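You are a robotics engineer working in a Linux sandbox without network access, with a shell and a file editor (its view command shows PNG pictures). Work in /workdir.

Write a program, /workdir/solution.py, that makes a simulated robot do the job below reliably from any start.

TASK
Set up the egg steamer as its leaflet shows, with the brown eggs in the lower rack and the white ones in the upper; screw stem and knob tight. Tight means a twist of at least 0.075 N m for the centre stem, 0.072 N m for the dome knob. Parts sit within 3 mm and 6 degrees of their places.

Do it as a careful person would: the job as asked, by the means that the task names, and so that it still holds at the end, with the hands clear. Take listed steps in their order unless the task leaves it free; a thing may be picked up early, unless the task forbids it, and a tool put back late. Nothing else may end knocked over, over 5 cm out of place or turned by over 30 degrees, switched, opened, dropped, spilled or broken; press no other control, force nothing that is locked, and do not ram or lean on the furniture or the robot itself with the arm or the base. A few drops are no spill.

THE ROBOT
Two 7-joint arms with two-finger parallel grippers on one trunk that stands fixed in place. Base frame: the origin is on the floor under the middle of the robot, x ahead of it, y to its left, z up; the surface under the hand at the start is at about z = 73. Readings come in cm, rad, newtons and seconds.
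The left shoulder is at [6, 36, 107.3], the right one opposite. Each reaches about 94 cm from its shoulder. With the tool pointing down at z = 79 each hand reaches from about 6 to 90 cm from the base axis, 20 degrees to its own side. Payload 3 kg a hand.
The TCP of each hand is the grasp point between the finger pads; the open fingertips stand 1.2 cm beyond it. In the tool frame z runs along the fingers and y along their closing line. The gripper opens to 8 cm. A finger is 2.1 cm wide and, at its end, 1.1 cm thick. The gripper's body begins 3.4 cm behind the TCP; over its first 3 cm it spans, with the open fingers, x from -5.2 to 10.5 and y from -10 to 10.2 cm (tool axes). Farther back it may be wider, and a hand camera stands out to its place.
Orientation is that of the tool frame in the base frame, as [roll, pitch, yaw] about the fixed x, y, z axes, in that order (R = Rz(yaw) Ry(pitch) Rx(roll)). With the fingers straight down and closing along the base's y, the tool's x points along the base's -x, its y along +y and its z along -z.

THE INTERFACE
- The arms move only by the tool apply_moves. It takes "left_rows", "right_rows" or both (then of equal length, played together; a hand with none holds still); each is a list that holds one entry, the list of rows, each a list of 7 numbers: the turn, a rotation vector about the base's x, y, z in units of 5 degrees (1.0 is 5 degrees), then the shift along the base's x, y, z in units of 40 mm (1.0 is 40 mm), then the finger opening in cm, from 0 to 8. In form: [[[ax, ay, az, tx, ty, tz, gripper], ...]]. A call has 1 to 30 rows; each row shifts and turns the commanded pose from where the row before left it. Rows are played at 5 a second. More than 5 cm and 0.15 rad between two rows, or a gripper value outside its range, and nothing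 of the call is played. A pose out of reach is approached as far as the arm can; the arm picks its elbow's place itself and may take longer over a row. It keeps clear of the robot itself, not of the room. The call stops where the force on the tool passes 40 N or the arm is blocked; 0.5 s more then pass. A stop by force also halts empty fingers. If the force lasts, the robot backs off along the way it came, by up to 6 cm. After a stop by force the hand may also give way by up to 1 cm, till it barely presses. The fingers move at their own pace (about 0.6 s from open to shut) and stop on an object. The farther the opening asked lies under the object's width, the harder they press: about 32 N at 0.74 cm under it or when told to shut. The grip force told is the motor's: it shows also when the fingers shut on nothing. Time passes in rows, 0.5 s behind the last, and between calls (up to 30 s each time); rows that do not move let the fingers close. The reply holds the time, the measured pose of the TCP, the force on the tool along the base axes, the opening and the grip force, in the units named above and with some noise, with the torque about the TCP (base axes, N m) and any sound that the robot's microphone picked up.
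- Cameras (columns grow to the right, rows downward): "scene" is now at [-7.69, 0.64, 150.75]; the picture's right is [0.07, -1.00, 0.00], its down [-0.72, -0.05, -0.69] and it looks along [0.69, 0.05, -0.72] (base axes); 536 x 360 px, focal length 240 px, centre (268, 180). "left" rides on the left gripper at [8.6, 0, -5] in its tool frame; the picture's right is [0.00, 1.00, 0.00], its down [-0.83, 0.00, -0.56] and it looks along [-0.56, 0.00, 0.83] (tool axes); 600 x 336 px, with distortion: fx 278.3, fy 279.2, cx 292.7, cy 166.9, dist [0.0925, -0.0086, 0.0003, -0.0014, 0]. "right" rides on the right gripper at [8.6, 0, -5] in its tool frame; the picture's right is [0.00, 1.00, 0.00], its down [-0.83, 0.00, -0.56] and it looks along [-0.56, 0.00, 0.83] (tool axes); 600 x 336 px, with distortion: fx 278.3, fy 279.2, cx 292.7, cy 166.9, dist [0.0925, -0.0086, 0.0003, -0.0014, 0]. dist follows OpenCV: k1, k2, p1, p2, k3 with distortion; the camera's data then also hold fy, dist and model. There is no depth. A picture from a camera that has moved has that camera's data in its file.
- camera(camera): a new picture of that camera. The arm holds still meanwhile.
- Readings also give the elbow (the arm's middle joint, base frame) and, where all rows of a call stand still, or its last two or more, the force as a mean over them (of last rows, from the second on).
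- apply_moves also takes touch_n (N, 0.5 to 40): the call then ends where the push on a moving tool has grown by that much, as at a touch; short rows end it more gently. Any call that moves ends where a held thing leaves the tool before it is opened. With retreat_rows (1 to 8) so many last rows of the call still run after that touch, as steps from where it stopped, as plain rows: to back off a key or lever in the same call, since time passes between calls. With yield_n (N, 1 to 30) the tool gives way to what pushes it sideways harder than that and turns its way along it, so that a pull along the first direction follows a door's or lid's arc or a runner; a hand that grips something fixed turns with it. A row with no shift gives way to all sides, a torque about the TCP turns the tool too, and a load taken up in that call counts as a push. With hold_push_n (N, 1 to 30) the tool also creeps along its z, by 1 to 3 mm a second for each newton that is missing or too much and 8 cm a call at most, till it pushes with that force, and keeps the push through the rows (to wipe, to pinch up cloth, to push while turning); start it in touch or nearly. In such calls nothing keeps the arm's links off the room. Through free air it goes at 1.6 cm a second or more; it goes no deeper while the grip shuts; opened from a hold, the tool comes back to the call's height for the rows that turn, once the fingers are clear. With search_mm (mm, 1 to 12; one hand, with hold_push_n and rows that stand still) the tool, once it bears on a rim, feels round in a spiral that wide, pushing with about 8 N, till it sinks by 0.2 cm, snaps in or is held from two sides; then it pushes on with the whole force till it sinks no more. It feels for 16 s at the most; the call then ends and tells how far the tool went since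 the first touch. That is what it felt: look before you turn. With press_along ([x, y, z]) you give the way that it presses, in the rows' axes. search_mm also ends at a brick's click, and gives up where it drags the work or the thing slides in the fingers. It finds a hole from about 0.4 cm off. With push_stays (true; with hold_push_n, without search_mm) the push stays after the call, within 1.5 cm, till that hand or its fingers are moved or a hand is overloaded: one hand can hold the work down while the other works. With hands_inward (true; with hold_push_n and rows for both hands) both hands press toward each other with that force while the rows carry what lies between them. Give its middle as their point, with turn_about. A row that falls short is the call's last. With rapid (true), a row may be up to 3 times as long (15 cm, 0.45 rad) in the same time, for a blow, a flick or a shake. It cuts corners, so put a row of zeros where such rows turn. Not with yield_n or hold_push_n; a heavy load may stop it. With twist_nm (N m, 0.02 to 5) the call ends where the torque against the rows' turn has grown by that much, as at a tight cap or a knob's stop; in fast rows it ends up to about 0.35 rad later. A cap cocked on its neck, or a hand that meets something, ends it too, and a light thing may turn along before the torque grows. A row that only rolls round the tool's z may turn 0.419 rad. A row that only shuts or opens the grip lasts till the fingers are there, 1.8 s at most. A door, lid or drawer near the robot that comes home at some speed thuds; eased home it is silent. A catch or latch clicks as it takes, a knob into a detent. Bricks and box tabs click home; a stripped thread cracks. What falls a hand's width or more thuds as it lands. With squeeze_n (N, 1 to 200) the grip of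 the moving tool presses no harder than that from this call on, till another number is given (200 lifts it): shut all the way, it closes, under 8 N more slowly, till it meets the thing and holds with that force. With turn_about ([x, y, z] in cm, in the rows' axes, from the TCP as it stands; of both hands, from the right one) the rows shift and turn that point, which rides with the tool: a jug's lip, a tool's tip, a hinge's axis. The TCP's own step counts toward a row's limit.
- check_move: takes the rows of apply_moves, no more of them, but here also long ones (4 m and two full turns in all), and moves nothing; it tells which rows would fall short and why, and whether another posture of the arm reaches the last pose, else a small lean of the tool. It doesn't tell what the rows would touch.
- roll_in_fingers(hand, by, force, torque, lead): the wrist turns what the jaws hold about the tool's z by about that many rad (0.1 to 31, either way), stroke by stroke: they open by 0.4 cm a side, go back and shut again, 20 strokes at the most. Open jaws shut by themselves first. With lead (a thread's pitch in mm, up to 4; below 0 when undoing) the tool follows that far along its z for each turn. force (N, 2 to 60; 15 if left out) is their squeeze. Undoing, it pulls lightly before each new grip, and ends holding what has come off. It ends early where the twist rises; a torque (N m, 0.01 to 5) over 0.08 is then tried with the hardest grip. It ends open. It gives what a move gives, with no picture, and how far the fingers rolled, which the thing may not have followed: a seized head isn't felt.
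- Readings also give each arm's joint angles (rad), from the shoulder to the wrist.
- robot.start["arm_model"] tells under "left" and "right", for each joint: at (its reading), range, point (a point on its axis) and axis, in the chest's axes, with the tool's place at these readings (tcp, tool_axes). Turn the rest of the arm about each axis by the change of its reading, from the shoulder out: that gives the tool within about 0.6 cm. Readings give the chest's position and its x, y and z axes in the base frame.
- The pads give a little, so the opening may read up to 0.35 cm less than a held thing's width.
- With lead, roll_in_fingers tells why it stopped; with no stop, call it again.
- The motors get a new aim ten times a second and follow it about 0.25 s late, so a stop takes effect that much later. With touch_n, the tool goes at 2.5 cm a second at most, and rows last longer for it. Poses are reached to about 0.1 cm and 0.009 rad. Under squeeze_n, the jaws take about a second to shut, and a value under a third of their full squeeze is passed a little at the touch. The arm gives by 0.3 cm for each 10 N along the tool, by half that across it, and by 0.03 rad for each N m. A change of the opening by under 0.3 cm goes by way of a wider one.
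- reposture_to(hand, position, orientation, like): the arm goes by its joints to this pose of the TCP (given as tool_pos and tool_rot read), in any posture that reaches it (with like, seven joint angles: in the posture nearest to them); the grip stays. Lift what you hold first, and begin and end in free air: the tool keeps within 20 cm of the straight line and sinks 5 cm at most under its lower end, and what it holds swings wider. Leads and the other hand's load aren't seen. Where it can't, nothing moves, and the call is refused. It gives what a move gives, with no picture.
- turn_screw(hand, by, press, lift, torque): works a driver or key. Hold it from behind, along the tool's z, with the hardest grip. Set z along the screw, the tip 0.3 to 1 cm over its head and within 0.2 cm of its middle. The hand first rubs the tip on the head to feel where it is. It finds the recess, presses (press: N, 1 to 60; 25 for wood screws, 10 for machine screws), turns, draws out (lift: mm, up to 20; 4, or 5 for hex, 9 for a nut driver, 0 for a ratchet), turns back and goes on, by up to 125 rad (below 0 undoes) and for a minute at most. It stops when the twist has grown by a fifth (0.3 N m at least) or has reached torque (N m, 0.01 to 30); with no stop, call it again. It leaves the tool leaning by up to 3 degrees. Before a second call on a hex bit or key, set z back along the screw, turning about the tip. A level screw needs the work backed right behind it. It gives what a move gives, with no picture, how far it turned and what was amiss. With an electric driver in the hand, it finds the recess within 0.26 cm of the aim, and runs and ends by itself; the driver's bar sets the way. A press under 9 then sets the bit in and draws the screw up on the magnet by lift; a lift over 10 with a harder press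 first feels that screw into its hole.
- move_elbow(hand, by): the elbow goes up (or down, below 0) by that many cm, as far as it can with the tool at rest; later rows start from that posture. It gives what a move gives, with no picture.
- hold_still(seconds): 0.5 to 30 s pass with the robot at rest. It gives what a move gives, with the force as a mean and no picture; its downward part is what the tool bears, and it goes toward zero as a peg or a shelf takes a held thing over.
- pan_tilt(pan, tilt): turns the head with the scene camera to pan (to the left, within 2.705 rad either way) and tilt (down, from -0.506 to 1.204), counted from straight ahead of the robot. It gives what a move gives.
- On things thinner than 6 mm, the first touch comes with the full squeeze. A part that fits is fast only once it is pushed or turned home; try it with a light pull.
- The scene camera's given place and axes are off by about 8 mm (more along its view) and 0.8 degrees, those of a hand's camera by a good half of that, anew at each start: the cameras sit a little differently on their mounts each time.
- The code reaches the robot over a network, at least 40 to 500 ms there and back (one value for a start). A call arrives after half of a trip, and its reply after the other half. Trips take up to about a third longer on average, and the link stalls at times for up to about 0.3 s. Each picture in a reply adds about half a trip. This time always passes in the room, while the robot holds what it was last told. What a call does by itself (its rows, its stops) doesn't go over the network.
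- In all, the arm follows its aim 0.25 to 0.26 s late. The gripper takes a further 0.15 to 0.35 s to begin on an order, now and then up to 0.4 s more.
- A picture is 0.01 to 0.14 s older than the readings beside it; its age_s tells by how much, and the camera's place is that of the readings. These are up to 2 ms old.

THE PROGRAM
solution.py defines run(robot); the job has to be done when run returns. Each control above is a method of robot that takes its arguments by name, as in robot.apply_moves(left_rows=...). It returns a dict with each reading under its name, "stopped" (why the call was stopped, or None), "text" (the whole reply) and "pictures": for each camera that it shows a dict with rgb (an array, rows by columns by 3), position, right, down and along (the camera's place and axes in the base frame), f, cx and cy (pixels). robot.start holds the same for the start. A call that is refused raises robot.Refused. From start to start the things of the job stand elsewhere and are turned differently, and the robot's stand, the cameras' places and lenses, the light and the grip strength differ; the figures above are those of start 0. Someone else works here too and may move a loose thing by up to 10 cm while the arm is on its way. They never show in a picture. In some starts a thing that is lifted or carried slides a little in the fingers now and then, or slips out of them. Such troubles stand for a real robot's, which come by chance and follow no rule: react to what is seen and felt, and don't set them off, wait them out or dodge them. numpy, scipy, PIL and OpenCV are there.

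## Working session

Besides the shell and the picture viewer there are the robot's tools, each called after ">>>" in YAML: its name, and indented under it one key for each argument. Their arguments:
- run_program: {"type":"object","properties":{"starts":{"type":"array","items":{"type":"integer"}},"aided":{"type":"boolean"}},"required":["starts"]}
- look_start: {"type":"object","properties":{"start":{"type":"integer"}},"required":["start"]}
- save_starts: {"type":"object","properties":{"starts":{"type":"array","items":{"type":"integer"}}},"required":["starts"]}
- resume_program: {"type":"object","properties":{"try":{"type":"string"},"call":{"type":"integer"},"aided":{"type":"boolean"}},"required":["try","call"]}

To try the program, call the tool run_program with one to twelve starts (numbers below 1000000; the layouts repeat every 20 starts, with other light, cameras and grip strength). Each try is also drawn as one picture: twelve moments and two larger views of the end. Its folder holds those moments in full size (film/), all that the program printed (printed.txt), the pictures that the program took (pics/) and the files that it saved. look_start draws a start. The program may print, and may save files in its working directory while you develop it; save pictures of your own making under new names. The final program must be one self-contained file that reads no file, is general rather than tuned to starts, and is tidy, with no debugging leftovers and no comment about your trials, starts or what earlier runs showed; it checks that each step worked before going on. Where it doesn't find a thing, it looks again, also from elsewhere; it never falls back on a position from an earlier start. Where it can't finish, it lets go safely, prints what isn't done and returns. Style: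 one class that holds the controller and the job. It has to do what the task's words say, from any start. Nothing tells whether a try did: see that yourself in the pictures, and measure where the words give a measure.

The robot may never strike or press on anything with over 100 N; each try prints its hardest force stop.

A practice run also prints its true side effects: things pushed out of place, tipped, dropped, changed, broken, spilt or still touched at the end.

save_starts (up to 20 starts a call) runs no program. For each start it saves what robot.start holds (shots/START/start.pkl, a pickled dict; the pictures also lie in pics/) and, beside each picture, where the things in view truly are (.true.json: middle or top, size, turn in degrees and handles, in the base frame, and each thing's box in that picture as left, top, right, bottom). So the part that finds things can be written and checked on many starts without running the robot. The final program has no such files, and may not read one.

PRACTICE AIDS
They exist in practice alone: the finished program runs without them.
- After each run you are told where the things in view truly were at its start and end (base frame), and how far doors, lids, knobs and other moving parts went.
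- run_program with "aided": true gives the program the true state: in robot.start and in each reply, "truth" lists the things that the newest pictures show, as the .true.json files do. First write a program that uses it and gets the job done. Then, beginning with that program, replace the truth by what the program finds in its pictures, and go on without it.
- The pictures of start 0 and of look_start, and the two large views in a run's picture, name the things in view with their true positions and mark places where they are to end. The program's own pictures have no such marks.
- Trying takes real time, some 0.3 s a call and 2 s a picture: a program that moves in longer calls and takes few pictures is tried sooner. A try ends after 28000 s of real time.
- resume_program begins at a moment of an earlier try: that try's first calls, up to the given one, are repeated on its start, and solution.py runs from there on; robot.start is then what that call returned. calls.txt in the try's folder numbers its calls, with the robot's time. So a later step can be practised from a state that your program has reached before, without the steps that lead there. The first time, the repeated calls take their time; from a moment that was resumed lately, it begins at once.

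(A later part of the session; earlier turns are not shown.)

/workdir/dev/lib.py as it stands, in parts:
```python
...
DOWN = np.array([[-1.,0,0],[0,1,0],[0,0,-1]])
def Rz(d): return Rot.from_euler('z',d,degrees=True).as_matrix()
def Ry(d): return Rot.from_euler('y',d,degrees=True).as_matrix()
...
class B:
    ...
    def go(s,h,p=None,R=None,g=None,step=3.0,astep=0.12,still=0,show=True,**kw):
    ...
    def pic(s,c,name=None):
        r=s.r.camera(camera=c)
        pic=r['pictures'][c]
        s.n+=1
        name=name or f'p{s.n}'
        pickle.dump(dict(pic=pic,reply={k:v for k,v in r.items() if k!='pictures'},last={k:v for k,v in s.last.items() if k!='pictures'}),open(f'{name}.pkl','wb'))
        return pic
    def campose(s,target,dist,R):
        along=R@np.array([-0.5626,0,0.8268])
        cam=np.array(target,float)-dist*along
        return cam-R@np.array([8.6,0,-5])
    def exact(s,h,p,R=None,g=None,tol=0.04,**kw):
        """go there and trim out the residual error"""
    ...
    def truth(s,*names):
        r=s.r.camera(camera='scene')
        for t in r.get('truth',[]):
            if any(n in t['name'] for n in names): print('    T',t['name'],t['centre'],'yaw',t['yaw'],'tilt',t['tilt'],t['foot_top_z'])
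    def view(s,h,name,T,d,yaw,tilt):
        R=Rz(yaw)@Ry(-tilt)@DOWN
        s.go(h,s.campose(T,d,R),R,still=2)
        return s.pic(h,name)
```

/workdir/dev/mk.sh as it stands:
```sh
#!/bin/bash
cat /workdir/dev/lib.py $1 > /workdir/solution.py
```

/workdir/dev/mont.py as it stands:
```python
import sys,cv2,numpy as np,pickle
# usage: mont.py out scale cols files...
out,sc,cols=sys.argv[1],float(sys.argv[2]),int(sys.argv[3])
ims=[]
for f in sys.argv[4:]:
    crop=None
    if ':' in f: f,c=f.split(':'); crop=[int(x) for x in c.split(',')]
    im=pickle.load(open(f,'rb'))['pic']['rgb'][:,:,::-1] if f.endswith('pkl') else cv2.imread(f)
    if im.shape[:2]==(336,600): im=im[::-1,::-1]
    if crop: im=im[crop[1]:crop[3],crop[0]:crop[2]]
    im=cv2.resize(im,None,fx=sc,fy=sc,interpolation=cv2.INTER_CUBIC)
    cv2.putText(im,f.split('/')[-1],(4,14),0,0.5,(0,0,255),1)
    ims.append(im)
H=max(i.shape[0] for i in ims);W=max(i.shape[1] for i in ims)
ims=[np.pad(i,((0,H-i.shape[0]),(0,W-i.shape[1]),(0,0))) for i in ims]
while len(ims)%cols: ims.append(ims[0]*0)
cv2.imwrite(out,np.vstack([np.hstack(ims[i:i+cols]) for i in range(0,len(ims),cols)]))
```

```bash
cd /workdir
cat > dev/e6.py <<'E'
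def TR(yaw,tilt): return Rz(yaw)@Ry(-tilt)@DOWN
def run(robot):
    b=B(robot)
    h='right'
    R=TR(45,50); z=R[:,2]
    hub=np.array([55.6,-28.3,79.9])
    b.go(h,hub-6*z+[0,0,6],R,g=5)
    b.exact(h,hub-4*z,R)
    b.pic(h,'pre')
    b.exact(h,hub-0.3*z,step=1)
    b.go(h,g=0,still=3,squeeze_n=25)
    b.truth('rack')
    b.go(h,b.p[h]+[0,0,3],step=1)
    b.go(h,b.p[h]+[0,0,19],step=2)
    b.truth('rack')
    over=np.array([69,4.5,101.9])-0.3*z
    b.exact(h,over,step=2)
    b.view('left','l0',[69,4.5,90],32,-60,30)
    b.pic(h,'held'); b.truth('rack','stem')
    b.go(h,b.p[h]+[0,0,-7],step=0.5,touch_n=4)
    b.truth('rack','stem','base')
    b.go(h,b.p[h]+[0,0,-11],step=0.5,touch_n=4)
    b.pic('left','l1'); b.truth('rack','stem','base')
    b.go(h,g=4.5,still=2,squeeze_n=200)
    b.go(h,b.p[h]-5*z,step=1)
    b.truth('rack','stem','base')
    b.go(h,b.p[h]+[-4,-6,8])
    b.go(h,[58,-20,98],DOWN)
E
dev/mk.sh dev/e6.py
```

```text
(no output)
```

>>> resume_program:
  try: "006_start0"
  call: 26
  aided: true

```text
start 0: the program ran to its end; ended at 195 s after 33 calls; force stops 0; side effects: none; picture: runs/008_start0/film.png
truly, at the start (base frame, cm): steamer base middle [69.0, 4.5, 77.0], turned -90.0 degrees; egg rack middle [72.4, -28.3, 77.4], turned -90.0 degrees; brown egg middle [53.5, -8.9, 77.4], turned -90.0 degrees; brown egg middle [60.5, -8.9, 77.4], turned -90.0 degrees; brown egg middle [67.5, -8.9, 77.4], turned -90.0 degrees; brown egg middle [74.5, -8.9, 77.4], turned -90.0 degrees; egg rack middle [55.6, -28.3, 77.4], turned -90.0 degrees; white egg middle [53.5, -15.7, 77.4], turned -90.0 degrees; white egg middle [60.5, -15.7, 77.4], turned -90.0 degrees; white egg middle [67.5, -15.7, 77.4], turned -90.0 degrees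; white egg middle [74.5, -15.7, 77.4], turned -90.0 degrees; riser ring middle [72.6, 36.0, 77.7], turned -90.0 degrees; steamer dome middle [55.4, 36.0, 78.3], turned -90.0 degrees; centre stem middle [70.0, 19.5, 82.5], turned -90.0 degrees; dome knob middle [59.0, 19.5, 75.2], turned -90.0 degrees; pulp egg holder middle [64.0, -12.3, 75.1], turned -90.0 degrees
truly, at the end (base frame, cm): steamer base middle [69.0, 4.5, 77.0], turned -90.0 degrees; egg rack middle [72.4, -28.3, 77.4], turned -90.0 degrees; brown egg middle [53.5, -8.9, 77.4], turned -90.0 degrees; brown egg middle [60.5, -8.9, 77.4], turned -90.0 degrees; brown egg middle [67.5, -8.9, 77.4], turned -90.0 degrees; brown egg middle [74.5, -8.9, 77.4], turned -90.0 degrees; egg rack middle [69.0, 4.5, 82.4], turned -90.0 degrees; white egg middle [53.5, -15.7, 77.4], turned -90.0 degrees; white egg middle [60.5, -15.7, 77.4], turned -90.0 degrees; white egg middle [67.5, -15.7, 77.4], turned -90.0 degrees; white egg middle [74.5, -15.7, 77.4], turned -90.0 degrees; riser ring middle [72.6, 36.0, 77.7], turned -90.0 degrees; steamer dome middle [55.4, 36.0, 78.3], turned -90.0 degrees; centre stem middle [69.0, 4.5, 86.9], turned -83.0 degrees; dome knob middle [59.0, 19.5, 75.2], turned -90.0 degrees; pulp egg holder middle [64.0, -12.3, 75.1], turned -90.0 degrees
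 dr [-0.1  0.2  0. ] F [0.9, -1.6, -1.1] M [0.03, -0.03, -0.01] w 2.25 24.9 q [ 0.5 -0.2 -0.3  2.6  1.5  0.4 -2. ]  
    T egg rack [72.4, -28.3, 77.4] yaw -90.0 tilt 0 [74.2, 80.6]
    T egg rack [55.5, -28.2, 99.4] yaw -90.0 tilt 0 [96.2, 102.6]
exact2 r t 172.8 p [68.86, 4.28, 102.12] dr [-0.1  0.   0.2] F [0.0, 0.6, -0.7] M [-0.03, 0.01, -0.01] w 2.25 25.4 q [ 0.8  0.5 -0.2  1.8  1.4  0.2 -1.4]  
 l t 176.0 p [59.57, 20.91, 103.91] dr [ 0.  -0.2 -0.2] F [-0.7, -0.3, 0.3] M [0.02, 0.01, -0.01] w 3.98 0.1 q [ 0.1 -0.1  0.2  2.3  0.7  0.6 -1.4]  
    T egg rack [72.4, -28.3, 77.4] yaw -90.0 tilt 0 [74.2, 80.6]
    T egg rack [69.0, 4.5, 99.4] yaw -90.0 tilt 0 [96.2, 102.6]
    T centre stem [69.0, 4.5, 86.9] yaw -83.0 tilt 0 [78.8, 94.9]
 r t 180.3 p [68.89, 4.39, 97.62] dr [0. 0. 0.] F [-0.2, -1.1, -1.0] M [0.01, 0.0, -0.03] w 2.25 25.0 q [ 0.7  0.5 -0.1  1.7  1.6  0.1 -1.6] stopped in row 11 (right hand): the force on the tool changed by as much as was asked; the commanded pose now  
    T steamer base [69.0, 4.5, 77.0] yaw -90.0 tilt 0 [74.2, 79.9]
    T egg rack [72.4, -28.3, 77.4] yaw -90.0 tilt 0 [74.2, 80.6]
    T egg rack [69.1, 4.6, 94.9] yaw -90.0 tilt 0 [91.7, 98.2]
    T centre stem [69.0, 4.5, 86.9] yaw -83.0 tilt 0 [78.8, 94.9]
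 r t 185.8 p [68.82, 4.36, 86.69] dr [0. 0. 0.] F [-1.0, -0.8, 0.6] M [-0.02, 0.0, 0.0] w 2.25 25.2 q [ 0.7  0.8 -0.1  1.6  2.1  0.2 -2.1]  
    T steamer base [69.0, 4.5, 77.0] yaw -90.0 tilt 0 [74.2, 79.9]
    T egg rack [72.4, -28.3, 77.4] yaw -90.0 tilt 0 [74.2, 80.6]
    T egg rack [69.0, 4.6, 84.0] yaw -90.0 tilt 0 [80.7, 87.2]
    T centre stem [69.0, 4.5, 86.9] yaw -83.0 tilt 0 [78.8, 94.9]
 r t 188.4 p [68.82, 4.36, 86.71] dr [0. 0. 0.] F [0.1, 1.0, -0.4] M [0.02, -0.03, -0.01] w 4.49 0.0 q [ 0.7  0.8 -0.1  1.6  2.1  0.2 -2.1]  
 r t 190.2 p [66.18, 1.71, 89.72] dr [0. 0. 0.] F [-0.4, -0.1, -0.6] M [-0.02, -0.03, 0.0] w 4.49 0.0 q [ 0.7  0.6 -0.1  1.8  2.1  0.2 -2.2]  
    T steamer base [69.0, 4.5, 77.0] yaw -90.0 tilt 0 [74.2, 79.9]
    T egg rack [72.4, -28.3, 77.4] yaw -90.0 tilt 0 [74.2, 80.6]
    T egg rack [69.0, 4.5, 82.4] yaw -90.0 tilt 0 [79.2, 85.6]
    T centre stem [69.0, 4.5, 86.9] yaw -83.0 tilt 0 [78.8, 94.9]
 r t 192.2 p [62.05, -4.24, 97.83] dr [0. 0. 0.] F [1.0, -0.2, 0.3] M [-0.02, 0.02, 0.0] w 4.49 0.1 q [ 0.7  0.3 -0.1  2.1  1.9  0.2 -2.1]  
 r t 195.0 p [57.94, -20.11, 98.15] dr [-0.1 -0.2 -0.3] F [0.2, 0.4, -0.4] M [0.01, -0.01, 0.0] w 4.49 0.0 q [ 0.9  0.1 -0.6  2.2  0.1  0.8  0.2]
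```

```bash
cd /workdir; R=$(ls -d runs/* | tail -1); head -22 $R/printed.txt | cut -c1-250; python3 dev/mont.py dev/v.png 1.1 2 $R/{pre,held,l0,l1}.pkl
```

```text
 r t 146.7 p [52.45, -31.45, 89.68] dr [-0.2  0.1  0.3] F [-0.5, 0.1, 0.4] M [0.0, 0.0, -0.02] w 5.0 0.1 q [ 0.4  0.  -0.4  2.6  1.9  0.6 -2.5]  
exact2 r t 151.7 p [53.37, -30.5, 82.52] dr [-0.1  0.3  0. ] F [-0.9, -0.4, 0.5] M [-0.01, -0.01, -0.02] w 5.0 0.1 q [ 0.4  0.3 -0.4  2.5  2.1  0.7 -2.7]  
exact2 r t 157.3 p [55.39, -28.45, 80.09] dr [-0.   0.2  0. ] F [-0.3, -0.5, 0.3] M [-0.03, 0.03, 0.0] w 5.0 0.0 q [ 0.4  0.4 -0.4  2.4  2.2  0.8 -2.7]  
 r t 159.9 p [55.39, -28.45, 80.08] dr [-0.   0.2  0. ] F [-0.4, 0.3, -0.1] M [0.07, -0.02, 0.0] w 2.25 25.4 q [ 0.4  0.4 -0.4  2.4  2.2  0.8 -2.7]  
    T egg rack [72.4, -28.3, 77.4] yaw -90.0 tilt 0 [74.2, 80.6]
    T egg rack [55.6, -28.3, 77.4] yaw -90.0 tilt 0 [74.2, 80.6]
 r t 161.7 p [55.46, -28.46, 83.17] dr [0.  0.2 0.1] F [-0.5, 0.5, -0.2] M [0.02, -0.02, -0.02] w 2.25 24.9 q [ 0.4  0.3 -0.4  2.5  2.1  0.7 -2.6]  
 r t 164.4 p [55.34, -28.41, 102.11] dr [-0.1  0.2  0. ] F [0.9, -1.6, -1.1] M [0.03, -0.03, -0.01] w 2.25 24.9 q [ 0.5 -0.2 -0.3  2.6  1.5  0.4 -2. ]  
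    T egg rack [72.4, -28.3, 77.4] yaw -90.0 tilt 0 [74.2, 80.6]
    T egg rack [55.5, -28.2, 99.4] yaw -90.0 tilt 0 [96.2, 102.6]
exact2 r t 172.8 p [68.86, 4.28, 102.12] dr [-0.1  0.   0.2] F [0.0, 0.6, -0.7] M [-0.03, 0.01, -0.01] w 2.25 25.4 q [ 0.8  0.5 -0.2  1.8  1.4  0.2 -1.4]  
 l t 176.0 p [59.57, 20.91, 103.91] dr [ 0.  -0.2 -0.2] F [-0.7, -0.3, 0.3] M [0.02, 0.01, -0.01] w 3.98 0.1 q [ 0.1 -0.1  0.2  2.3  0.7  0.6 -1.4]  
    T egg rack [72.4, -28.3, 77.4] yaw -90.0 tilt 0 [74.2, 80.6]
    T egg rack [69.0, 4.5, 99.4] yaw -90.0 tilt 0 [96.2, 102.6]
    T centre stem [69.0, 4.5, 86.9] yaw -83.0 tilt 0 [78.8, 94.9]
 r t 180.3 p [68.89, 4.39, 97.62] dr [0. 0. 0.] F [-0.2, -1.1, -1.0] M [0.01, 0.0, -0.03] w 2.25 25.0 q [ 0.7  0.5 -0.1  1.7  1.6  0.1 -1.6] stopped in row 11 (right hand): the force on the tool changed by as much as was asked; the commanded pose now
    T steamer base [69.0, 4.5, 77.0] yaw -90.0 tilt 0 [74.2, 79.9]
    T egg rack [72.4, -28.3, 77.4] yaw -90.0 tilt 0 [74.2, 80.6]
    T egg rack [69.1, 4.6, 94.9] yaw -90.0 tilt 0 [91.7, 98.2]
    T centre stem [69.0, 4.5, 86.9] yaw -83.0 tilt 0 [78.8, 94.9]
 r t 185.8 p [68.82, 4.36, 86.69] dr [0. 0. 0.] F [-1.0, -0.8, 0.6] M [-0.02, 0.0, 0.0] w 2.25 25.2 q [ 0.7  0.8 -0.1  1.6  2.1  0.2 -2.1]  
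    T steamer base [69.0, 4.5, 77.0] yaw -90.0 tilt 0 [74.2, 79.9]
```

View /workdir/dev/v.png

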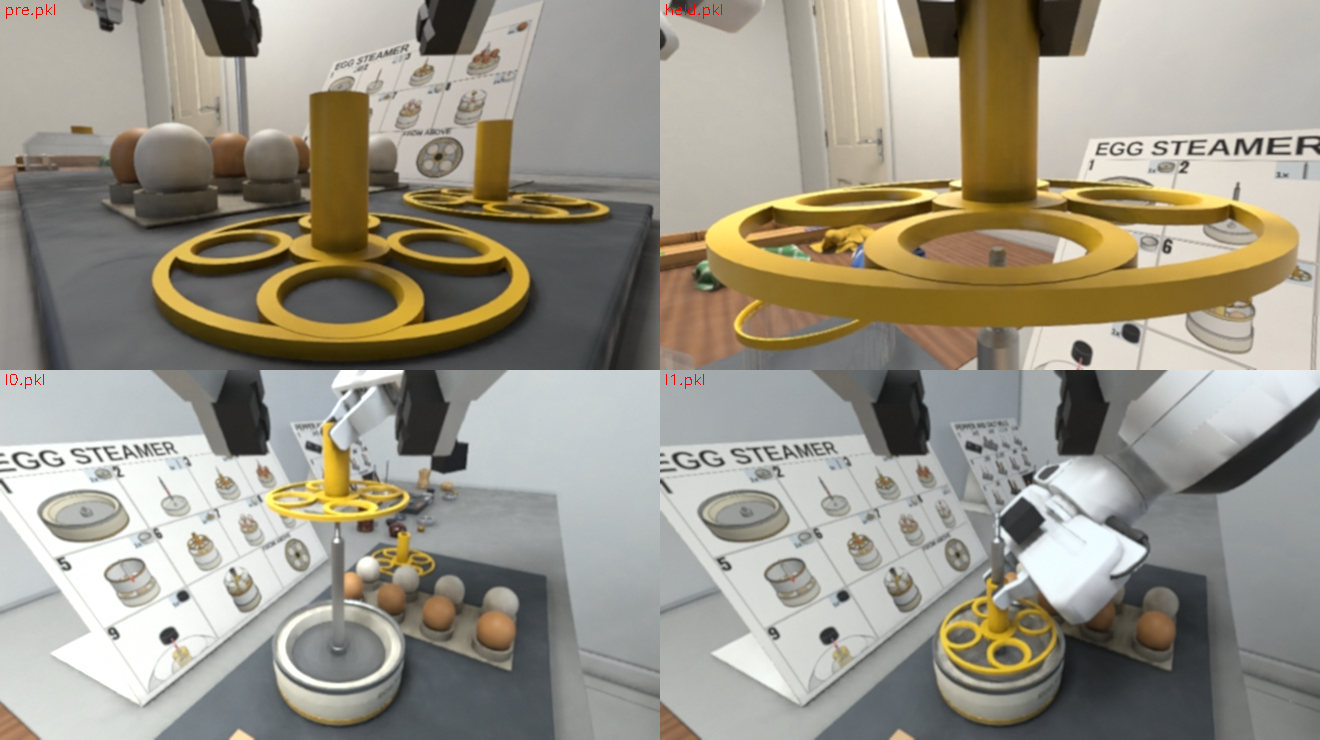

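```bash
cd /workdir; tail -2 runs/008_start0/calls.txt; cat > dev/e7.py <<'E'
def TR(yaw,tilt): return Rz(yaw)@Ry(-tilt)@DOWN
def near(b,p,name='egg'):
    r=b.r.camera(camera='scene')
    for t in r.get('truth',[]):
        if name in t['name'] and np.linalg.norm(np.array(t['centre'])-p)<3: print('    T',t['name'],t['centre'],'yaw',t['yaw'],'tilt',t['tilt'],t['foot_top_z'])
def egg(b,h,src,yaw0,az,yaw1,z0,tag):
    R=TR(yaw0,22); z=R[:,2]
    e=np.array([src[0],src[1],77.4])
    b.go(h,e+[0,0,12],R,g=5.4,show=False)
    b.go(h,e-0.3*z+[0,0,4],show=False)
    b.exact(h,e-0.3*z,step=1)
    b.go(h,g=0,still=3,squeeze_n=10)
    b.go(h,b.p[h]+[0,0,2],step=1,show=False)
    b.go(h,b.p[h]+[0,0,z0+7-79.4],step=2,show=False)
    R=TR(yaw1,22); z=R[:,2]
    a=np.radians(az); d=np.array([np.cos(a),np.sin(a),0])
    t=np.array([69,4.5,z0])+4.28*d
    if abs(az)<90 and h=='left': b.go(h,[60,14,z0+7],TR(-60,22),show=False)
    b.go(h,t-0.3*z+[0,0,7]+3*d,R,show=False)
    b.go(h,t-0.3*z+[0,0,5],R,show=False)
    b.exact(h,t-0.3*z+[0,0,1.0],R,step=1.5)
    b.pic(h,tag); near(b,t)
    b.go(h,b.p[h]+[0,0,-2],step=0.15,touch_n=2)
    near(b,t)
    b.go(h,g=5.0,still=2,show=False)
    b.go(h,b.p[h]-5*z+[0,0,2],step=1.5,show=False)
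    near(b,t)
    b.go(h,b.p[h]+[0,0,5]+4*d,show=False)
    b.go(h,[58,26 if h=='left' else -24,98],TR(-30 if h=='left' else 30,0),show=False)
def run(robot):
    b=B(robot)
    b.go('left',[56,20,100],DOWN,show=False)
    b.go('right',[60,-32,100],DOWN,show=False)
    egg(b,'left',(53.5,-8.9),0,45,-115,81.2,'e1')
    egg(b,'right',(74.5,-8.9),90,-45,115,81.2,'e2')
    b.go('right',[60,-32,100],DOWN,show=False)
    egg(b,'left',(60.5,-8.9),0,135,-45,81.2,'e3')
    egg(b,'right',(67.5,-8.9),90,-135,45,81.2,'e4')
E
dev/mk.sh dev/e7.py
```

```text
58 192.2 s apply_moves
59 195.0 s apply_moves
```

>>> resume_program:
  try: "008_start0"
  call: 33
  aided: true

```text
start 0: the program ran to its end; ended at 312 s after 100 calls; force stops 0; side effects: none; picture: runs/009_start0/film.png
truly, at the start (base frame, cm): steamer base middle [69.0, 4.5, 77.0], turned -90.0 degrees; egg rack middle [72.4, -28.3, 77.4], turned -90.0 degrees; brown egg middle [53.5, -8.9, 77.4], turned -90.0 degrees; brown egg middle [60.5, -8.9, 77.4], turned -90.0 degrees; brown egg middle [67.5, -8.9, 77.4], turned -90.0 degrees; brown egg middle [74.5, -8.9, 77.4], turned -90.0 degrees; egg rack middle [55.6, -28.3, 77.4], turned -90.0 degrees; white egg middle [53.5, -15.7, 77.4], turned -90.0 degrees; white egg middle [60.5, -15.7, 77.4], turned -90.0 degrees; white egg middle [67.5, -15.7, 77.4], turned -90.0 degrees; white egg middle [74.5, -15.7, 77.4], turned -90.0 degrees; riser ring middle [72.6, 36.0, 77.7], turned -90.0 degrees; steamer dome middle [55.4, 36.0, 78.3], turned -90.0 degrees; centre stem middle [70.0, 19.5, 82.5], turned -90.0 degrees; dome knob middle [59.0, 19.5, 75.2], turned -90.0 degrees; pulp egg holder middle [64.0, -12.3, 75.1], turned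 -90.0 degrees
truly, at the end (base frame, cm): steamer base middle [69.0, 4.5, 77.0], turned -90.0 degrees; egg rack middle [72.4, -28.3, 77.4], turned -90.0 degrees; brown egg middle [72.0, 7.4, 80.6], turned 155.0 degrees; brown egg middle [65.9, 7.4, 80.6], turned -135.0 degrees; brown egg middle [66.0, 1.5, 80.6], turned -135.0 degrees; brown egg middle [72.1, 1.5, 80.6], turned -65.0 degrees; egg rack middle [55.6, -28.3, 77.4], turned -90.0 degrees; white egg middle [53.5, -15.7, 77.4], turned -90.0 degrees; white egg middle [60.6, -16.1, 77.4], turned -90.0 degrees; white egg middle [67.5, -15.7, 77.4], turned -90.0 degrees; white egg middle [74.5, -15.7, 77.4], turned -90.0 degrees; riser ring middle [72.6, 36.0, 77.7], turned -90.0 degrees; steamer dome middle [55.4, 36.0, 78.3], turned -90.0 degrees; centre stem middle [69.0, 4.5, 86.9], turned -83.0 degrees; dome knob middle [59.0, 19.5, 75.2], turned -90.0 degrees; stem holder middle [69.9, 19.5, 75.6], turned -90.0 degrees
] dr [-0.2  0.  -0.2] F [-0.8, 0.1, 0.2] M [0.01, 0.0, 0.0] w 4.21 8.8 q [ 0.4  0.9 -0.1  1.4  0.6  0.7 -1.7]  
exact2 r t 222.9 p [72.07, 1.31, 82.51] dr [ 0.1 -0.3 -0.2] F [0.4, -0.2, 0.3] M [0.01, 0.0, 0.0] w 4.21 8.2 q [ 0.4  1.  -0.   1.2  0.5  1.  -1.8]  
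    T brown egg [72.0, 1.4, 82.2] yaw -65.0 tilt 1 [79.4, 85.0]
 r t 227.1 p [72.12, 1.4, 80.91] dr [0. 0. 0.] F [0.9, 0.4, 0.1] M [0.04, 0.05, 0.0] w 4.2 7.8 q [ 0.4  1.   0.   1.2  0.5  1.  -1.8] stopped in row 13 (right hand): the force on the tool changed by as much as was asked; the commanded pose now  
    T brown egg [72.1, 1.5, 80.6] yaw -65.0 tilt 1 [77.8, 83.4]
    T brown egg [72.1, 1.5, 80.6] yaw -65.0 tilt 0 [77.8, 83.4]
exact2 l t 248.5 p [60.41, -8.78, 77.73] dr [ 0.  -0.2 -0.1] F [0.3, 0.4, -0.1] M [0.01, -0.01, -0.01] w 5.41 0.1 q [ 0.3  0.9  0.4  1.7 -1.1  0.6  1.5]  
 l t 251.1 p [60.37, -8.8, 77.71] dr [ 0.  -0.1 -0.1] F [-0.1, -0.2, 0.6] M [0.01, -0.02, 0.0] w 4.19 8.2 q [ 0.3  0.9  0.4  1.7 -1.1  0.6  1.5]  
exact2 l t 262.7 p [65.89, 7.61, 82.44] dr [-0.1 -0.4  0. ] F [-0.1, 0.0, -1.3] M [0.02, -0.01, 0.01] w 4.19 8.3 q [-0.3  0.8  0.7  1.9 -1.   0.3  0.3]  
    T brown egg [66.0, 7.5, 82.1] yaw -135.0 tilt 2 [79.2, 84.9]
 l t 267.0 p [65.92, 7.57, 80.92] dr [0. 0. 0.] F [-0.3, -0.7, -0.1] M [0.03, 0.0, 0.02] w 4.19 7.8 q [-0.3  0.8  0.7  1.9 -1.   0.3  0.3] stopped in row 14 (left hand): the force on the tool changed by as much as was asked; the commanded pose now l 
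    T brown egg [66.0, 7.5, 80.6] yaw -135.0 tilt 2 [77.7, 83.4]
    T brown egg [65.9, 7.4, 80.6] yaw -135.0 tilt 0 [77.8, 83.4]
exact2 r t 284.9 p [67.56, -9.08, 77.65] dr [-0.1  0.3  0. ] F [0.2, 0.6, -0.2] M [0.01, -0.02, -0.04] w 5.39 0.1 q [ 0.3  0.8  0.   1.8  0.6  0.6 -1.8]  
 r t 287.6 p [67.57, -9.07, 77.67] dr [-0.1  0.3  0. ] F [0.3, 0.8, 0.6] M [-0.05, 0.05, -0.04] w 4.16 8.7 q [ 0.3  0.8  0.   1.8  0.6  0.6 -1.8]  
exact2 r t 299.5 p [65.93, 1.28, 82.43] dr [0.1 0.3 0.1] F [0.4, -0.9, -0.7] M [0.01, 0.01, 0.01] w 4.16 7.9 q [ 0.7  0.7 -0.2  1.8  0.6  0.3 -0.7]  
    T brown egg [66.0, 1.4, 82.1] yaw -135.0 tilt 0 [79.3, 84.9]
 r t 303.7 p [65.85, 1.35, 80.87] dr [0. 0. 0.] F [0.1, 0.3, 0.7] M [0.01, 0.01, -0.01] w 4.16 8.0 q [ 0.7  0.8 -0.1  1.8  0.7  0.3 -0.8] stopped in row 13 (right hand): the force on the tool changed by as much as was asked; the commanded pose now  
    T brown egg [66.0, 1.5, 80.6] yaw -135.0 tilt 0 [77.8, 83.4]
    T brown egg [66.0, 1.5, 80.6] yaw -135.0 tilt 0 [77.8, 83.4]
```

```bash
cd /workdir; R=$(ls -d runs/* | tail -1); head -30 $R/printed.txt | cut -c1-200; head -3 $R/calls.txt; python3 dev/mont.py dev/v.png 1.1 2 $R/{e1,e2,e3,e4}.pkl
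```

```text
exact2 l t 167.8 p [53.3, -8.94, 77.72] dr [0.1 0.2 0.1] F [0.5, 0.1, -0.2] M [0.0, 0.0, 0.04] w 5.36 0.0 q [ 0.7  0.7  0.   1.9 -0.9  0.4  1.5]  
 l t 170.6 p [53.3, -8.94, 77.67] dr [0.1 0.1 0.1] F [0.0, 0.0, -0.1] M [0.02, 0.02, 0.02] w 4.2 7.9 q [ 0.7  0.7  0.   1.9 -0.9  0.4  1.5]  
exact2 l t 185.0 p [72.05, 7.59, 82.48] dr [ 0.2 -0.  -0. ] F [0.1, 0.6, -0.1] M [0.03, 0.0, -0.02] w 4.2 8.4 q [-0.4  1.2  1.   1.4 -0.6  1.  -1.4]  
    T brown egg [72.0, 7.4, 82.2] yaw 155.0 tilt 1 [79.4, 85.0]
 l t 189.4 p [72.04, 7.57, 80.88] dr [0. 0. 0.] F [-0.8, -0.3, 0.3] M [0.01, -0.01, 0.02] w 4.2 8.6 q [-0.3  1.2  1.   1.4 -0.6  1.  -1.4] stopped in row 14 (left hand): the force on the tool changed 
    T brown egg [72.0, 7.4, 80.6] yaw 155.0 tilt 1 [77.8, 83.4]
    T brown egg [72.0, 7.4, 80.6] yaw 155.0 tilt 0 [77.8, 83.4]
exact2 r t 209.2 p [74.44, -9.04, 77.7] dr [-0.2  0.  -0.2] F [-0.1, 0.7, 0.8] M [0.0, 0.02, 0.0] w 5.43 0.2 q [ 0.4  0.9 -0.1  1.4  0.6  0.7 -1.7]  
 r t 211.9 p [74.45, -9.04, 77.72] dr [-0.2  0.  -0.2] F [-0.8, 0.1, 0.2] M [0.01, 0.0, 0.0] w 4.21 8.8 q [ 0.4  0.9 -0.1  1.4  0.6  0.7 -1.7]  
exact2 r t 222.9 p [72.07, 1.31, 82.51] dr [ 0.1 -0.3 -0.2] F [0.4, -0.2, 0.3] M [0.01, 0.0, 0.0] w 4.21 8.2 q [ 0.4  1.  -0.   1.2  0.5  1.  -1.8]  
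    T brown egg [72.0, 1.4, 82.2] yaw -65.0 tilt 1 [79.4, 85.0]
 r t 227.1 p [72.12, 1.4, 80.91] dr [0. 0. 0.] F [0.9, 0.4, 0.1] M [0.04, 0.05, 0.0] w 4.2 7.8 q [ 0.4  1.   0.   1.2  0.5  1.  -1.8] stopped in row 13 (right hand): the force on the tool changed by a
    T brown egg [72.1, 1.5, 80.6] yaw -65.0 tilt 1 [77.8, 83.4]
    T brown egg [72.1, 1.5, 80.6] yaw -65.0 tilt 0 [77.8, 83.4]
exact2 l t 248.5 p [60.41, -8.78, 77.73] dr [ 0.  -0.2 -0.1] F [0.3, 0.4, -0.1] M [0.01, -0.01, -0.01] w 5.41 0.1 q [ 0.3  0.9  0.4  1.7 -1.1  0.6  1.5]  
 l t 251.1 p [60.37, -8.8, 77.71] dr [ 0.  -0.1 -0.1] F [-0.1, -0.2, 0.6] M [0.01, -0.02, 0.0] w 4.19 8.2 q [ 0.3  0.9  0.4  1.7 -1.1  0.6  1.5]  
exact2 l t 262.7 p [65.89, 7.61, 82.44] dr [-0.1 -0.4  0. ] F [-0.1, 0.0, -1.3] M [0.02, -0.01, 0.01] w 4.19 8.3 q [-0.3  0.8  0.7  1.9 -1.   0.3  0.3]  
    T brown egg [66.0, 7.5, 82.1] yaw -135.0 tilt 2 [79.2, 84.9]
 l t 267.0 p [65.92, 7.57, 80.92] dr [0. 0. 0.] F [-0.3, -0.7, -0.1] M [0.03, 0.0, 0.02] w 4.19 7.8 q [-0.3  0.8  0.7  1.9 -1.   0.3  0.3] stopped in row 14 (left hand): the force on the tool changed 
    T brown egg [66.0, 7.5, 80.6] yaw -135.0 tilt 2 [77.7, 83.4]
    T brown egg [65.9, 7.4, 80.6] yaw -135.0 tilt 0 [77.8, 83.4]
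exact2 r t 284.9 p [67.56, -9.08, 77.65] dr [-0.1  0.3  0. ] F [0.2, 0.6, -0.2] M [0.01, -0.02, -0.04] w 5.39 0.1 q [ 0.3  0.8  0.   1.8  0.6  0.6 -1.8]  
 r t 287.6 p [67.57, -9.07, 77.67] dr [-0.1  0.3  0. ] F [0.3, 0.8, 0.6] M [-0.05, 0.05, -0.04] w 4.16 8.7 q [ 0.3  0.8  0.   1.8  0.6  0.6 -1.8]  
exact2 r t 299.5 p [65.93, 1.28, 82.43] dr [0.1 0.3 0.1] F [0.4, -0.9, -0.7] M [0.01, 0.01, 0.01] w 4.16 7.9 q [ 0.7  0.7 -0.2  1.8  0.6  0.3 -0.7]  
    T brown egg [66.0, 1.4, 82.1] yaw -135.0 tilt 0 [79.3, 84.9]
 r t 303.7 p [65.85, 1.35, 80.87] dr [0. 0. 0.] F [0.1, 0.3, 0.7] M [0.01, 0.01, -0.01] w 4.16 8.0 q [ 0.7  0.8 -0.1  1.8  0.7  0.3 -0.8] stopped in row 13 (right hand): the force on the tool changed 
    T brown egg [66.0, 1.5, 80.6] yaw -135.0 tilt 0 [77.8, 83.4]
    T brown egg [66.0, 1.5, 80.6] yaw -135.0 tilt 0 [77.8, 83.4]
1 1.5 s apply_moves
2 3.9 s apply_moves
3 5.1 s apply_moves
```

```bash
cd /workdir; python3 - <<'E'
s=open('dev/e7.py').read()
s=s.replace("""        if name in t['name'] and np.linalg.norm(np.array(t['centre'])-p)<3:""","""        if name in t['name'] and np.linalg.norm(np.array(t['centre'])-p)<3 or ('white' in t['name'] and t['centre'][2]<79 and t['centre'][1]!=-15.7):""")
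s=s.replace("b.pic(h,tag); near(b,t)","b.pic(h,tag)")
s=s.replace("b.exact(h,e-0.3*z,step=1)","b.go(h,e-0.3*z,step=1,show=False)").replace("b.go(h,g=0,still=3,squeeze_n=10)","b.go(h,g=0,still=3,squeeze_n=10,show=False)")
s+='''    b.go('right',[60,-32,100],DOWN,show=False)
    h='left'
    R=TR(-45,47); z=R[:,2]; y=R[:,1]
    g=np.array([72.6,36,81.5])+7.3*y
    b.go(h,g-3*z+[0,0,8],R,g=3)
    b.exact(h,g+[0,0,3],R); b.pic(h,'ring_pre')
    b.exact(h,g,R,step=1)
    b.go(h,g=0,still=3,squeeze_n=25); b.truth('ring')
    b.go(h,b.p[h]+[0,0,2],step=0.5); b.truth('ring')
    b.go(h,b.p[h]+[0,0,20],step=2); b.truth('ring')
    g=np.array([69,4.5,103.5])+7.3*y
    b.go(h,g,step=2)
    b.exact(h,g-[0,0,10],step=1); b.truth('ring'); b.pic(h,'ring_held')
    b.view('right','ring_side',[69,4.5,84],30,60,20)
    b.go(h,b.p[h]+[0,0,-8],step=0.3,touch_n=3); b.truth('ring','base'); b.pic('right','ring_down')
    b.go(h,g=2.5,still=2); b.truth('ring','base')
    b.go(h,b.p[h]+[0,0,3]-1*z,step=1)
    b.go(h,b.p[h]-6*z+[0,0,6]); b.truth('ring','base')
    b.go(h,[58,26,100],DOWN)
'''
open('dev/e7.py','w').write(s)
E
dev/mk.sh dev/e7.py
```

```text
(no output)
```

>>> resume_program:
  try: "008_start0"
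  call: 59
  aided: true

```text
start 0: the program ran to its end; ended at 384 s after 119 calls; force stops 0; side effects: none; picture: runs/010_start0/film.png
truly, at the start (base frame, cm): steamer base middle [69.0, 4.5, 77.0], turned -90.0 degrees; egg rack middle [72.4, -28.3, 77.4], turned -90.0 degrees; brown egg middle [53.5, -8.9, 77.4], turned -90.0 degrees; brown egg middle [60.5, -8.9, 77.4], turned -90.0 degrees; brown egg middle [67.5, -8.9, 77.4], turned -90.0 degrees; brown egg middle [74.5, -8.9, 77.4], turned -90.0 degrees; egg rack middle [55.6, -28.3, 77.4], turned -90.0 degrees; white egg middle [53.5, -15.7, 77.4], turned -90.0 degrees; white egg middle [60.5, -15.7, 77.4], turned -90.0 degrees; white egg middle [67.5, -15.7, 77.4], turned -90.0 degrees; white egg middle [74.5, -15.7, 77.4], turned -90.0 degrees; riser ring middle [72.6, 36.0, 77.7], turned -90.0 degrees; steamer dome middle [55.4, 36.0, 78.3], turned -90.0 degrees; centre stem middle [70.0, 19.5, 82.5], turned -90.0 degrees; dome knob middle [59.0, 19.5, 75.2], turned -90.0 degrees; pulp egg holder middle [64.0, -12.3, 75.1], turned -90.0 degrees
truly, at the end (base frame, cm): steamer base middle [69.0, 4.4, 77.0], turned -91.0 degrees; egg rack middle [72.4, -28.3, 77.4], turned -90.0 degrees; brown egg middle [72.0, 7.3, 80.9], turned 143.0 degrees; brown egg middle [65.7, 7.5, 81.0], turned -132.0 degrees; brown egg middle [65.8, 1.5, 80.9], turned -132.0 degrees; brown egg middle [71.8, 1.3, 80.9], turned -66.0 degrees; egg rack middle [69.0, 4.5, 82.4], turned -91.0 degrees; white egg middle [53.5, -15.7, 77.4], turned -90.0 degrees; white egg middle [60.6, -16.1, 77.4], turned -90.0 degrees; white egg middle [67.5, -15.7, 77.4], turned -90.0 degrees; white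 egg middle [74.5, -15.7, 77.4], turned -90.0 degrees; riser ring middle [61.2, 10.3, 81.0], turned -164.0 degrees; steamer dome middle [55.4, 36.0, 78.3], turned -90.0 degrees; centre stem middle [69.0, 4.4, 86.9], turned -84.0 degrees; dome knob middle [59.0, 19.5, 75.2], turned -90.0 degrees; pulp egg holder middle [64.0, -12.3, 75.1], turned -90.0 degrees
[0.2, -0.7, 0.1] M [0.04, 0.02, 0.01] w 2.98 0.0 q [-1.1  1.3  1.   1.8 -0.7  0.3 -0.8]  
 l t 348.9 p [77.73, 41.23, 81.55] dr [-0.2  0.  -0.2] F [-0.1, 1.4, 0.6] M [-0.01, 0.0, -0.06] w 0.67 26.2 q [-1.1  1.3  1.   1.8 -0.7  0.3 -0.9]  
    T riser ring [72.7, 36.1, 77.7] yaw -90.0 tilt 0 [74.2, 81.3]
 l t 350.9 p [77.66, 41.27, 83.46] dr [-0.1 -0.  -0.1] F [0.0, -0.3, -1.1] M [0.0, -0.03, -0.04] w 0.68 26.0 q [-1.1  1.3  1.1  1.8 -0.7  0.3 -0.8]  
    T riser ring [73.1, 36.4, 78.7] yaw -89.0 tilt 8 [73.7, 83.6]
 l t 354.1 p [77.72, 41.17, 103.41] dr [-0.1  0.1 -0.1] F [0.0, 0.1, -2.6] M [0.04, -0.08, -0.01] w 0.62 24.1 q [-1.2  1.   1.3  1.8 -0.6  0.5 -0.7]  
    T riser ring [74.6, 37.7, 96.1] yaw -85.0 tilt 32 [87.5, 104.7]
 l t 358.4 p [74.19, 9.87, 103.58] dr [-0.1 -0.  -0.1] F [1.4, 3.8, 1.6] M [0.08, 0.05, -0.13] w 0.64 25.7 q [-0.6  0.7  1.   1.9 -0.6  0.1 -0.1]  
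exact2 l t 365.0 p [74.11, 9.63, 93.45] dr [-0.6  0.3  0.2] F [0.9, 2.0, 2.9] M [-0.27, 0.2, -0.09] w 0.75 28.5 q [-0.4  0.8  0.7  1.9 -0.6 -0.1 -0.1]  
    T riser ring [68.7, 4.4, 90.4] yaw -92.0 tilt 7 [85.6, 95.2]
 r t 368.9 p [61.69, -8.14, 99.8] dr [-0.1 -0.2 -0. ] F [0.5, 0.1, -0.1] M [-0.05, 0.0, -0.02] w 4.99 0.0 q [ 0.7  0.2 -0.3  2.1  0.4  0.6 -0.9]  
 l t 373.6 p [74.27, 9.82, 89.15] dr [0. 0. 0.] F [3.9, 3.9, 1.8] M [-0.37, 0.16, -0.02] w 1.0 32.1 q [-0.3  0.9  0.6  1.9 -0.7 -0.1 -0.1] stopped in row 17 (left hand): the force on the tool changed by as much as was asked; the commanded pose now l 
    T steamer base [67.9, 1.6, 80.3] yaw -86.0 tilt 38 [72.0, 88.7]
    T riser ring [68.7, 4.4, 87.9] yaw -93.0 tilt 25 [81.0, 94.8]
 l t 376.7 p [74.32, 9.99, 89.25] dr [ 0.1 -0.1 -0.2] F [1.5, 4.5, 0.2] M [-0.09, -0.04, -0.2] w 2.51 1.5 q [-0.3  0.9  0.7  1.9 -0.7 -0.1 -0.1]  
    T steamer base [68.3, 2.7, 79.4] yaw -88.0 tilt 26 [72.5, 86.3]
    T riser ring [67.7, 7.2, 87.1] yaw -122.0 tilt 35 [78.5, 95.7]
 l t 378.6 p [73.7, 10.14, 92.7] dr [ 1.  -0.4 -0.6] F [0.7, 4.2, 0.1] M [-0.02, -0.01, -0.21] w 2.6 3.9 q [-0.4  0.8  0.7  1.9 -0.7 -0.1 -0.1]  
 l t 380.2 p [70.47, 13.14, 102.84] dr [ 1.  -0.3 -0.4] F [1.2, -0.1, -0.8] M [0.01, 0.03, -0.02] w 2.47 0.0 q [-0.8  0.6  1.1  2.1 -0.6  0.1 -0.2]  
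    T steamer base [69.0, 4.4, 77.0] yaw -91.0 tilt 0 [74.2, 79.9]
    T riser ring [61.2, 10.3, 81.0] yaw -164.0 tilt 32 [72.3, 89.7]
 l t 383.4 p [57.78, 25.77, 99.97] dr [ 0.3 -0.  -0.6] F [-0.5, -0.5, -0.8] M [0.0, 0.01, -0.01] w 2.47 0.0 q [-1.1  0.1  1.3  2.2 -0.1  0.9  0.3]
```

```bash
cd /workdir; R=$(ls -d runs/* | tail -1); head -28 $R/printed.txt | cut -c1-170; tail -1 $R/calls.txt; python3 dev/mont.py dev/v.png 1.0 2 $R/{e1,e4,ring_pre,ring_held,ring_side,ring_down}.pkl
```

```text
exact2 l t 220.9 p [72.05, 7.67, 82.42] dr [-0.3  0.1 -0. ] F [0.1, 0.2, -0.4] M [0.03, -0.02, 0.0] w 4.18 8.5 q [-0.4  1.2  1.   1.4 -0.6  1.  -1.4]  
 l t 224.1 p [72.09, 7.78, 81.32] dr [0. 0. 0.] F [-0.3, 0.7, -0.4] M [-0.01, 0.03, -0.01] w 4.18 8.2 q [-0.4  1.2  1.   1.4 -0.6  1.  -1.4] stopped in row 10 (left hand)
    T brown egg [72.0, 7.6, 80.9] yaw 155.0 tilt 0 [78.2, 83.7]
    T brown egg [72.0, 7.6, 80.9] yaw 155.0 tilt 0 [78.2, 83.7]
exact2 r t 253.2 p [72.09, 1.39, 82.49] dr [ 0.  -0.1 -0.1] F [0.1, -0.5, -0.1] M [0.02, 0.01, -0.01] w 4.21 8.8 q [ 0.4  1.   0.1  1.2  0.4  1.  -1.8]  
 r t 256.6 p [72.07, 1.45, 81.26] dr [0. 0. 0.] F [0.1, 0.2, 0.9] M [0.02, 0.0, 0.02] w 4.21 8.6 q [ 0.4  1.   0.1  1.2  0.4  1.  -1.8] stopped in row 11 (right hand): th
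    T brown egg [72.0, 1.5, 80.9] yaw -65.0 tilt 2 [78.1, 83.8]
    T brown egg [72.0, 1.5, 80.9] yaw -65.0 tilt 2 [78.1, 83.8]
exact2 l t 287.6 p [65.94, 7.59, 82.52] dr [ 0.2  0.2 -0.3] F [0.1, -0.2, -0.5] M [-0.01, 0.0, 0.03] w 4.2 8.5 q [-0.3  0.8  0.7  1.9 -1.   0.3  0.2]  
 l t 290.9 p [65.99, 7.6, 81.34] dr [0. 0. 0.] F [-0.6, -0.2, 0.3] M [0.02, -0.02, -0.02] w 4.2 8.4 q [-0.3  0.8  0.7  1.9 -1.   0.3  0.3] stopped in row 10 (left hand): 
    T brown egg [66.1, 7.5, 81.0] yaw -135.0 tilt 1 [78.2, 83.8]
    T white egg [60.6, -16.1, 77.4] yaw -90.0 tilt 8 [74.3, 80.5]
    T brown egg [66.0, 7.5, 80.9] yaw -136.0 tilt 1 [78.1, 83.8]
    T white egg [60.6, -16.1, 77.4] yaw -90.0 tilt 8 [74.3, 80.5]
exact2 r t 319.3 p [65.91, 1.39, 82.51] dr [-0.3  0.1 -0.1] F [0.2, -0.4, -0.2] M [-0.05, -0.01, 0.02] w 4.18 8.1 q [ 0.7  0.7 -0.1  1.8  0.5  0.3 -0.6]  
 r t 322.3 p [65.94, 1.38, 81.56] dr [0. 0. 0.] F [0.9, 0.0, 0.4] M [0.01, 0.01, 0.05] w 4.18 8.0 q [ 0.7  0.7 -0.1  1.8  0.5  0.2 -0.7] stopped in row 9 (right hand): th
    T brown egg [66.1, 1.5, 81.1] yaw -135.0 tilt 2 [78.2, 83.9]
    T white egg [60.6, -16.1, 77.4] yaw -90.0 tilt 8 [74.3, 80.5]
    T brown egg [66.1, 1.5, 80.9] yaw -135.0 tilt 2 [78.1, 83.8]
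    T white egg [60.6, -16.1, 77.4] yaw -90.0 tilt 8 [74.3, 80.5]
 l t 335.3 p [76.07, 42.7, 91.63] dr [-0.1  0.   0.2] F [-0.6, 0.7, 0.0] M [0.01, 0.02, 0.03] w 3.18 0.1 q [-1.2  1.2  1.2  1.9 -0.7  0.4 -0.8]  
exact2 l t 341.0 p [77.78, 41.12, 84.52] dr [-0.2  0.  -0.1] F [-0.2, -0.1, 0.0] M [-0.04, 0.02, -0.03] w 2.98 0.1 q [-1.1  1.3  1.1  1.8 -0.7  0.3 -0.8]  
exact2 l t 346.5 p [77.74, 41.24, 81.54] dr [-0.2  0.  -0.1] F [0.2, -0.7, 0.1] M [0.04, 0.02, 0.01] w 2.98 0.0 q [-1.1  1.3  1.   1.8 -0.7  0.3 -0.8]  
 l t 348.9 p [77.73, 41.23, 81.55] dr [-0.2  0.  -0.2] F [-0.1, 1.4, 0.6] M [-0.01, 0.0, -0.06] w 0.67 26.2 q [-1.1  1.3  1.   1.8 -0.7  0.3 -0.9]  
    T riser ring [72.7, 36.1, 77.7] yaw -90.0 tilt 0 [74.2, 81.3]
 l t 350.9 p [77.66, 41.27, 83.46] dr [-0.1 -0.  -0.1] F [0.0, -0.3, -1.1] M [0.0, -0.03, -0.04] w 0.68 26.0 q [-1.1  1.3  1.1  1.8 -0.7  0.3 -0.8]  
    T riser ring [73.1, 36.4, 78.7] yaw -89.0 tilt 8 [73.7, 83.6]
 l t 354.1 p [77.72, 41.17, 103.41] dr [-0.1  0.1 -0.1] F [0.0, 0.1, -2.6] M [0.04, -0.08, -0.01] w 0.62 24.1 q [-1.2  1.   1.3  1.8 -0.6  0.5 -0.7]  
178 383.4 s apply_moves
```

View /workdir/dev/v.png

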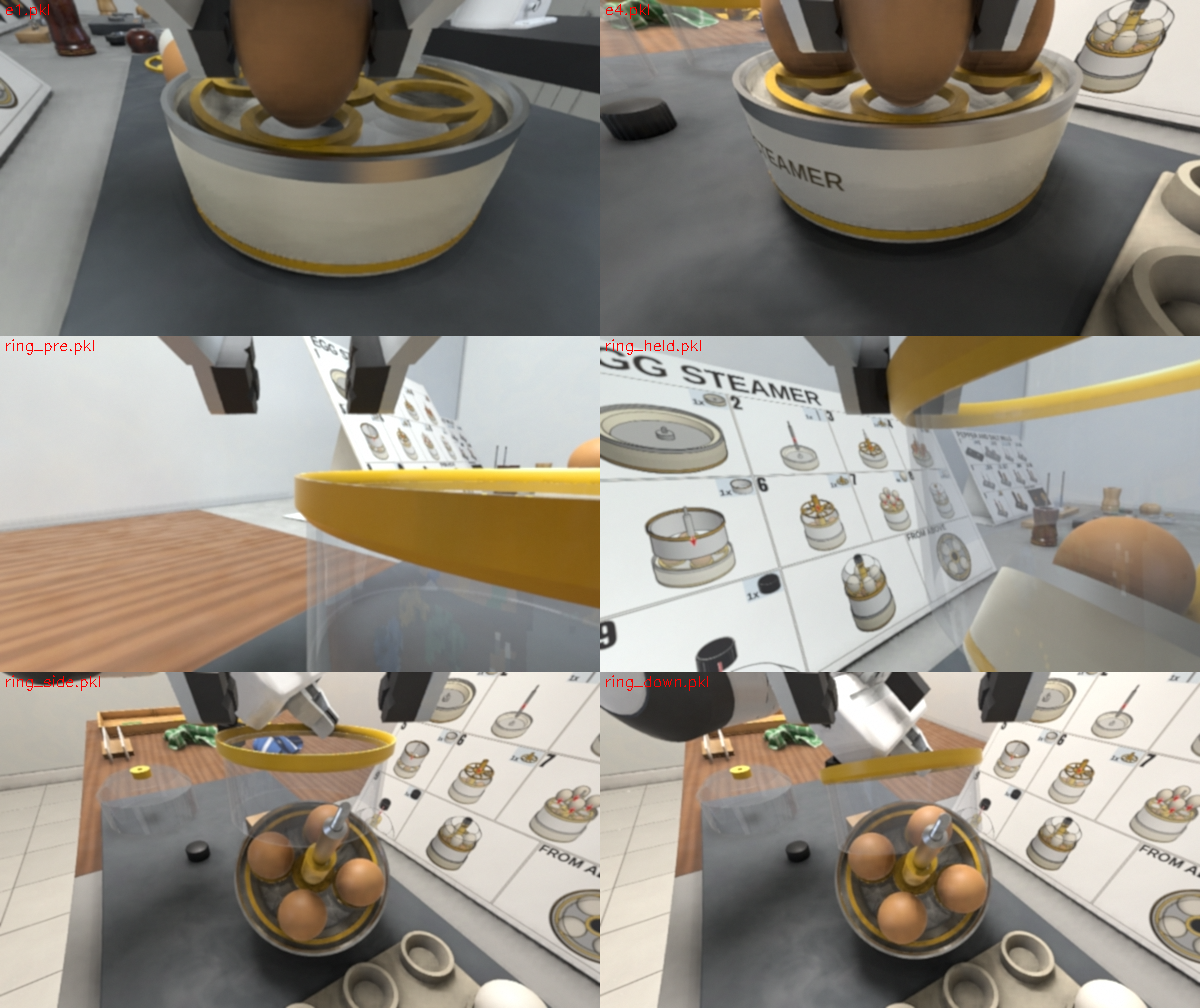

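```bash
cd /workdir
cat > dev/e8.py <<'E'
def TR(yaw,tilt): return Rz(yaw)@Ry(-tilt)@DOWN
def run(robot):
    b=B(robot); b.q=False
    h='left'
    b.go('left',[55,8,98],DOWN,g=4,show=False)
    R=TR(90,56)
    b.go('right',b.campose([55,8,100],24,R),R,still=2,show=False); b.pic('right','fa')
    b.go('left',[55,2,98],TR(-90,0),still=2,show=False); b.pic('right','fb')
    b.go('left',[55,4,98],TR(-50,0),g=8,still=2,show=False); b.pic('right','fc')
    b.go('left',[55,4,98],TR(-90,80),g=4,still=2,show=False); b.pic('right','fd')
    b.go('right',[55,-28,102],DOWN,show=False)
    b.go('left',[60,25,100],DOWN,show=False)
    for th,dz,off in [(0,-0.5,0),(0,-2.4,0),(45,-0.5,0),(38,-1.3,0.6),(38,-0.8,0.6),(41,-0.9,0.3)]:
        t=[t for t in robot.camera(camera='scene')['truth'] if 'ring' in t['name']][0]
        c=np.array(t['centre'][:2]+[81.3])
        R=TR(-45,th); z=R[:,2]; y=R[:,1]
        g=c+7.2*y+[0,0,dz]-off*z
        b.go(h,g+[0,0,6],R,g=2.4,show=False)
        b.go(h,g,R,step=1,show=False,still=1)
        b.go(h,g=0,still=3,squeeze_n=200)
        b.go(h,b.p[h]+[0,0,4],step=0.5,show=False); print(th,dz,off); b.truth('ring')
        b.go(h,b.p[h]+[0,3,3],show=False); b.go(h,b.p[h]-[0,3,3],show=False)
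        r=robot.hold_still(seconds=10); print(r['left_mean force'],r['left_moment'],r['left_width']); b.truth('ring')
        b.go(h,g,step=0.5,show=False)
        b.go(h,g=2.4,still=3,show=False); b.go(h,g+[0,0,6],show=False)
E
dev/mk.sh dev/e8.py
```

```text
(no output)
```

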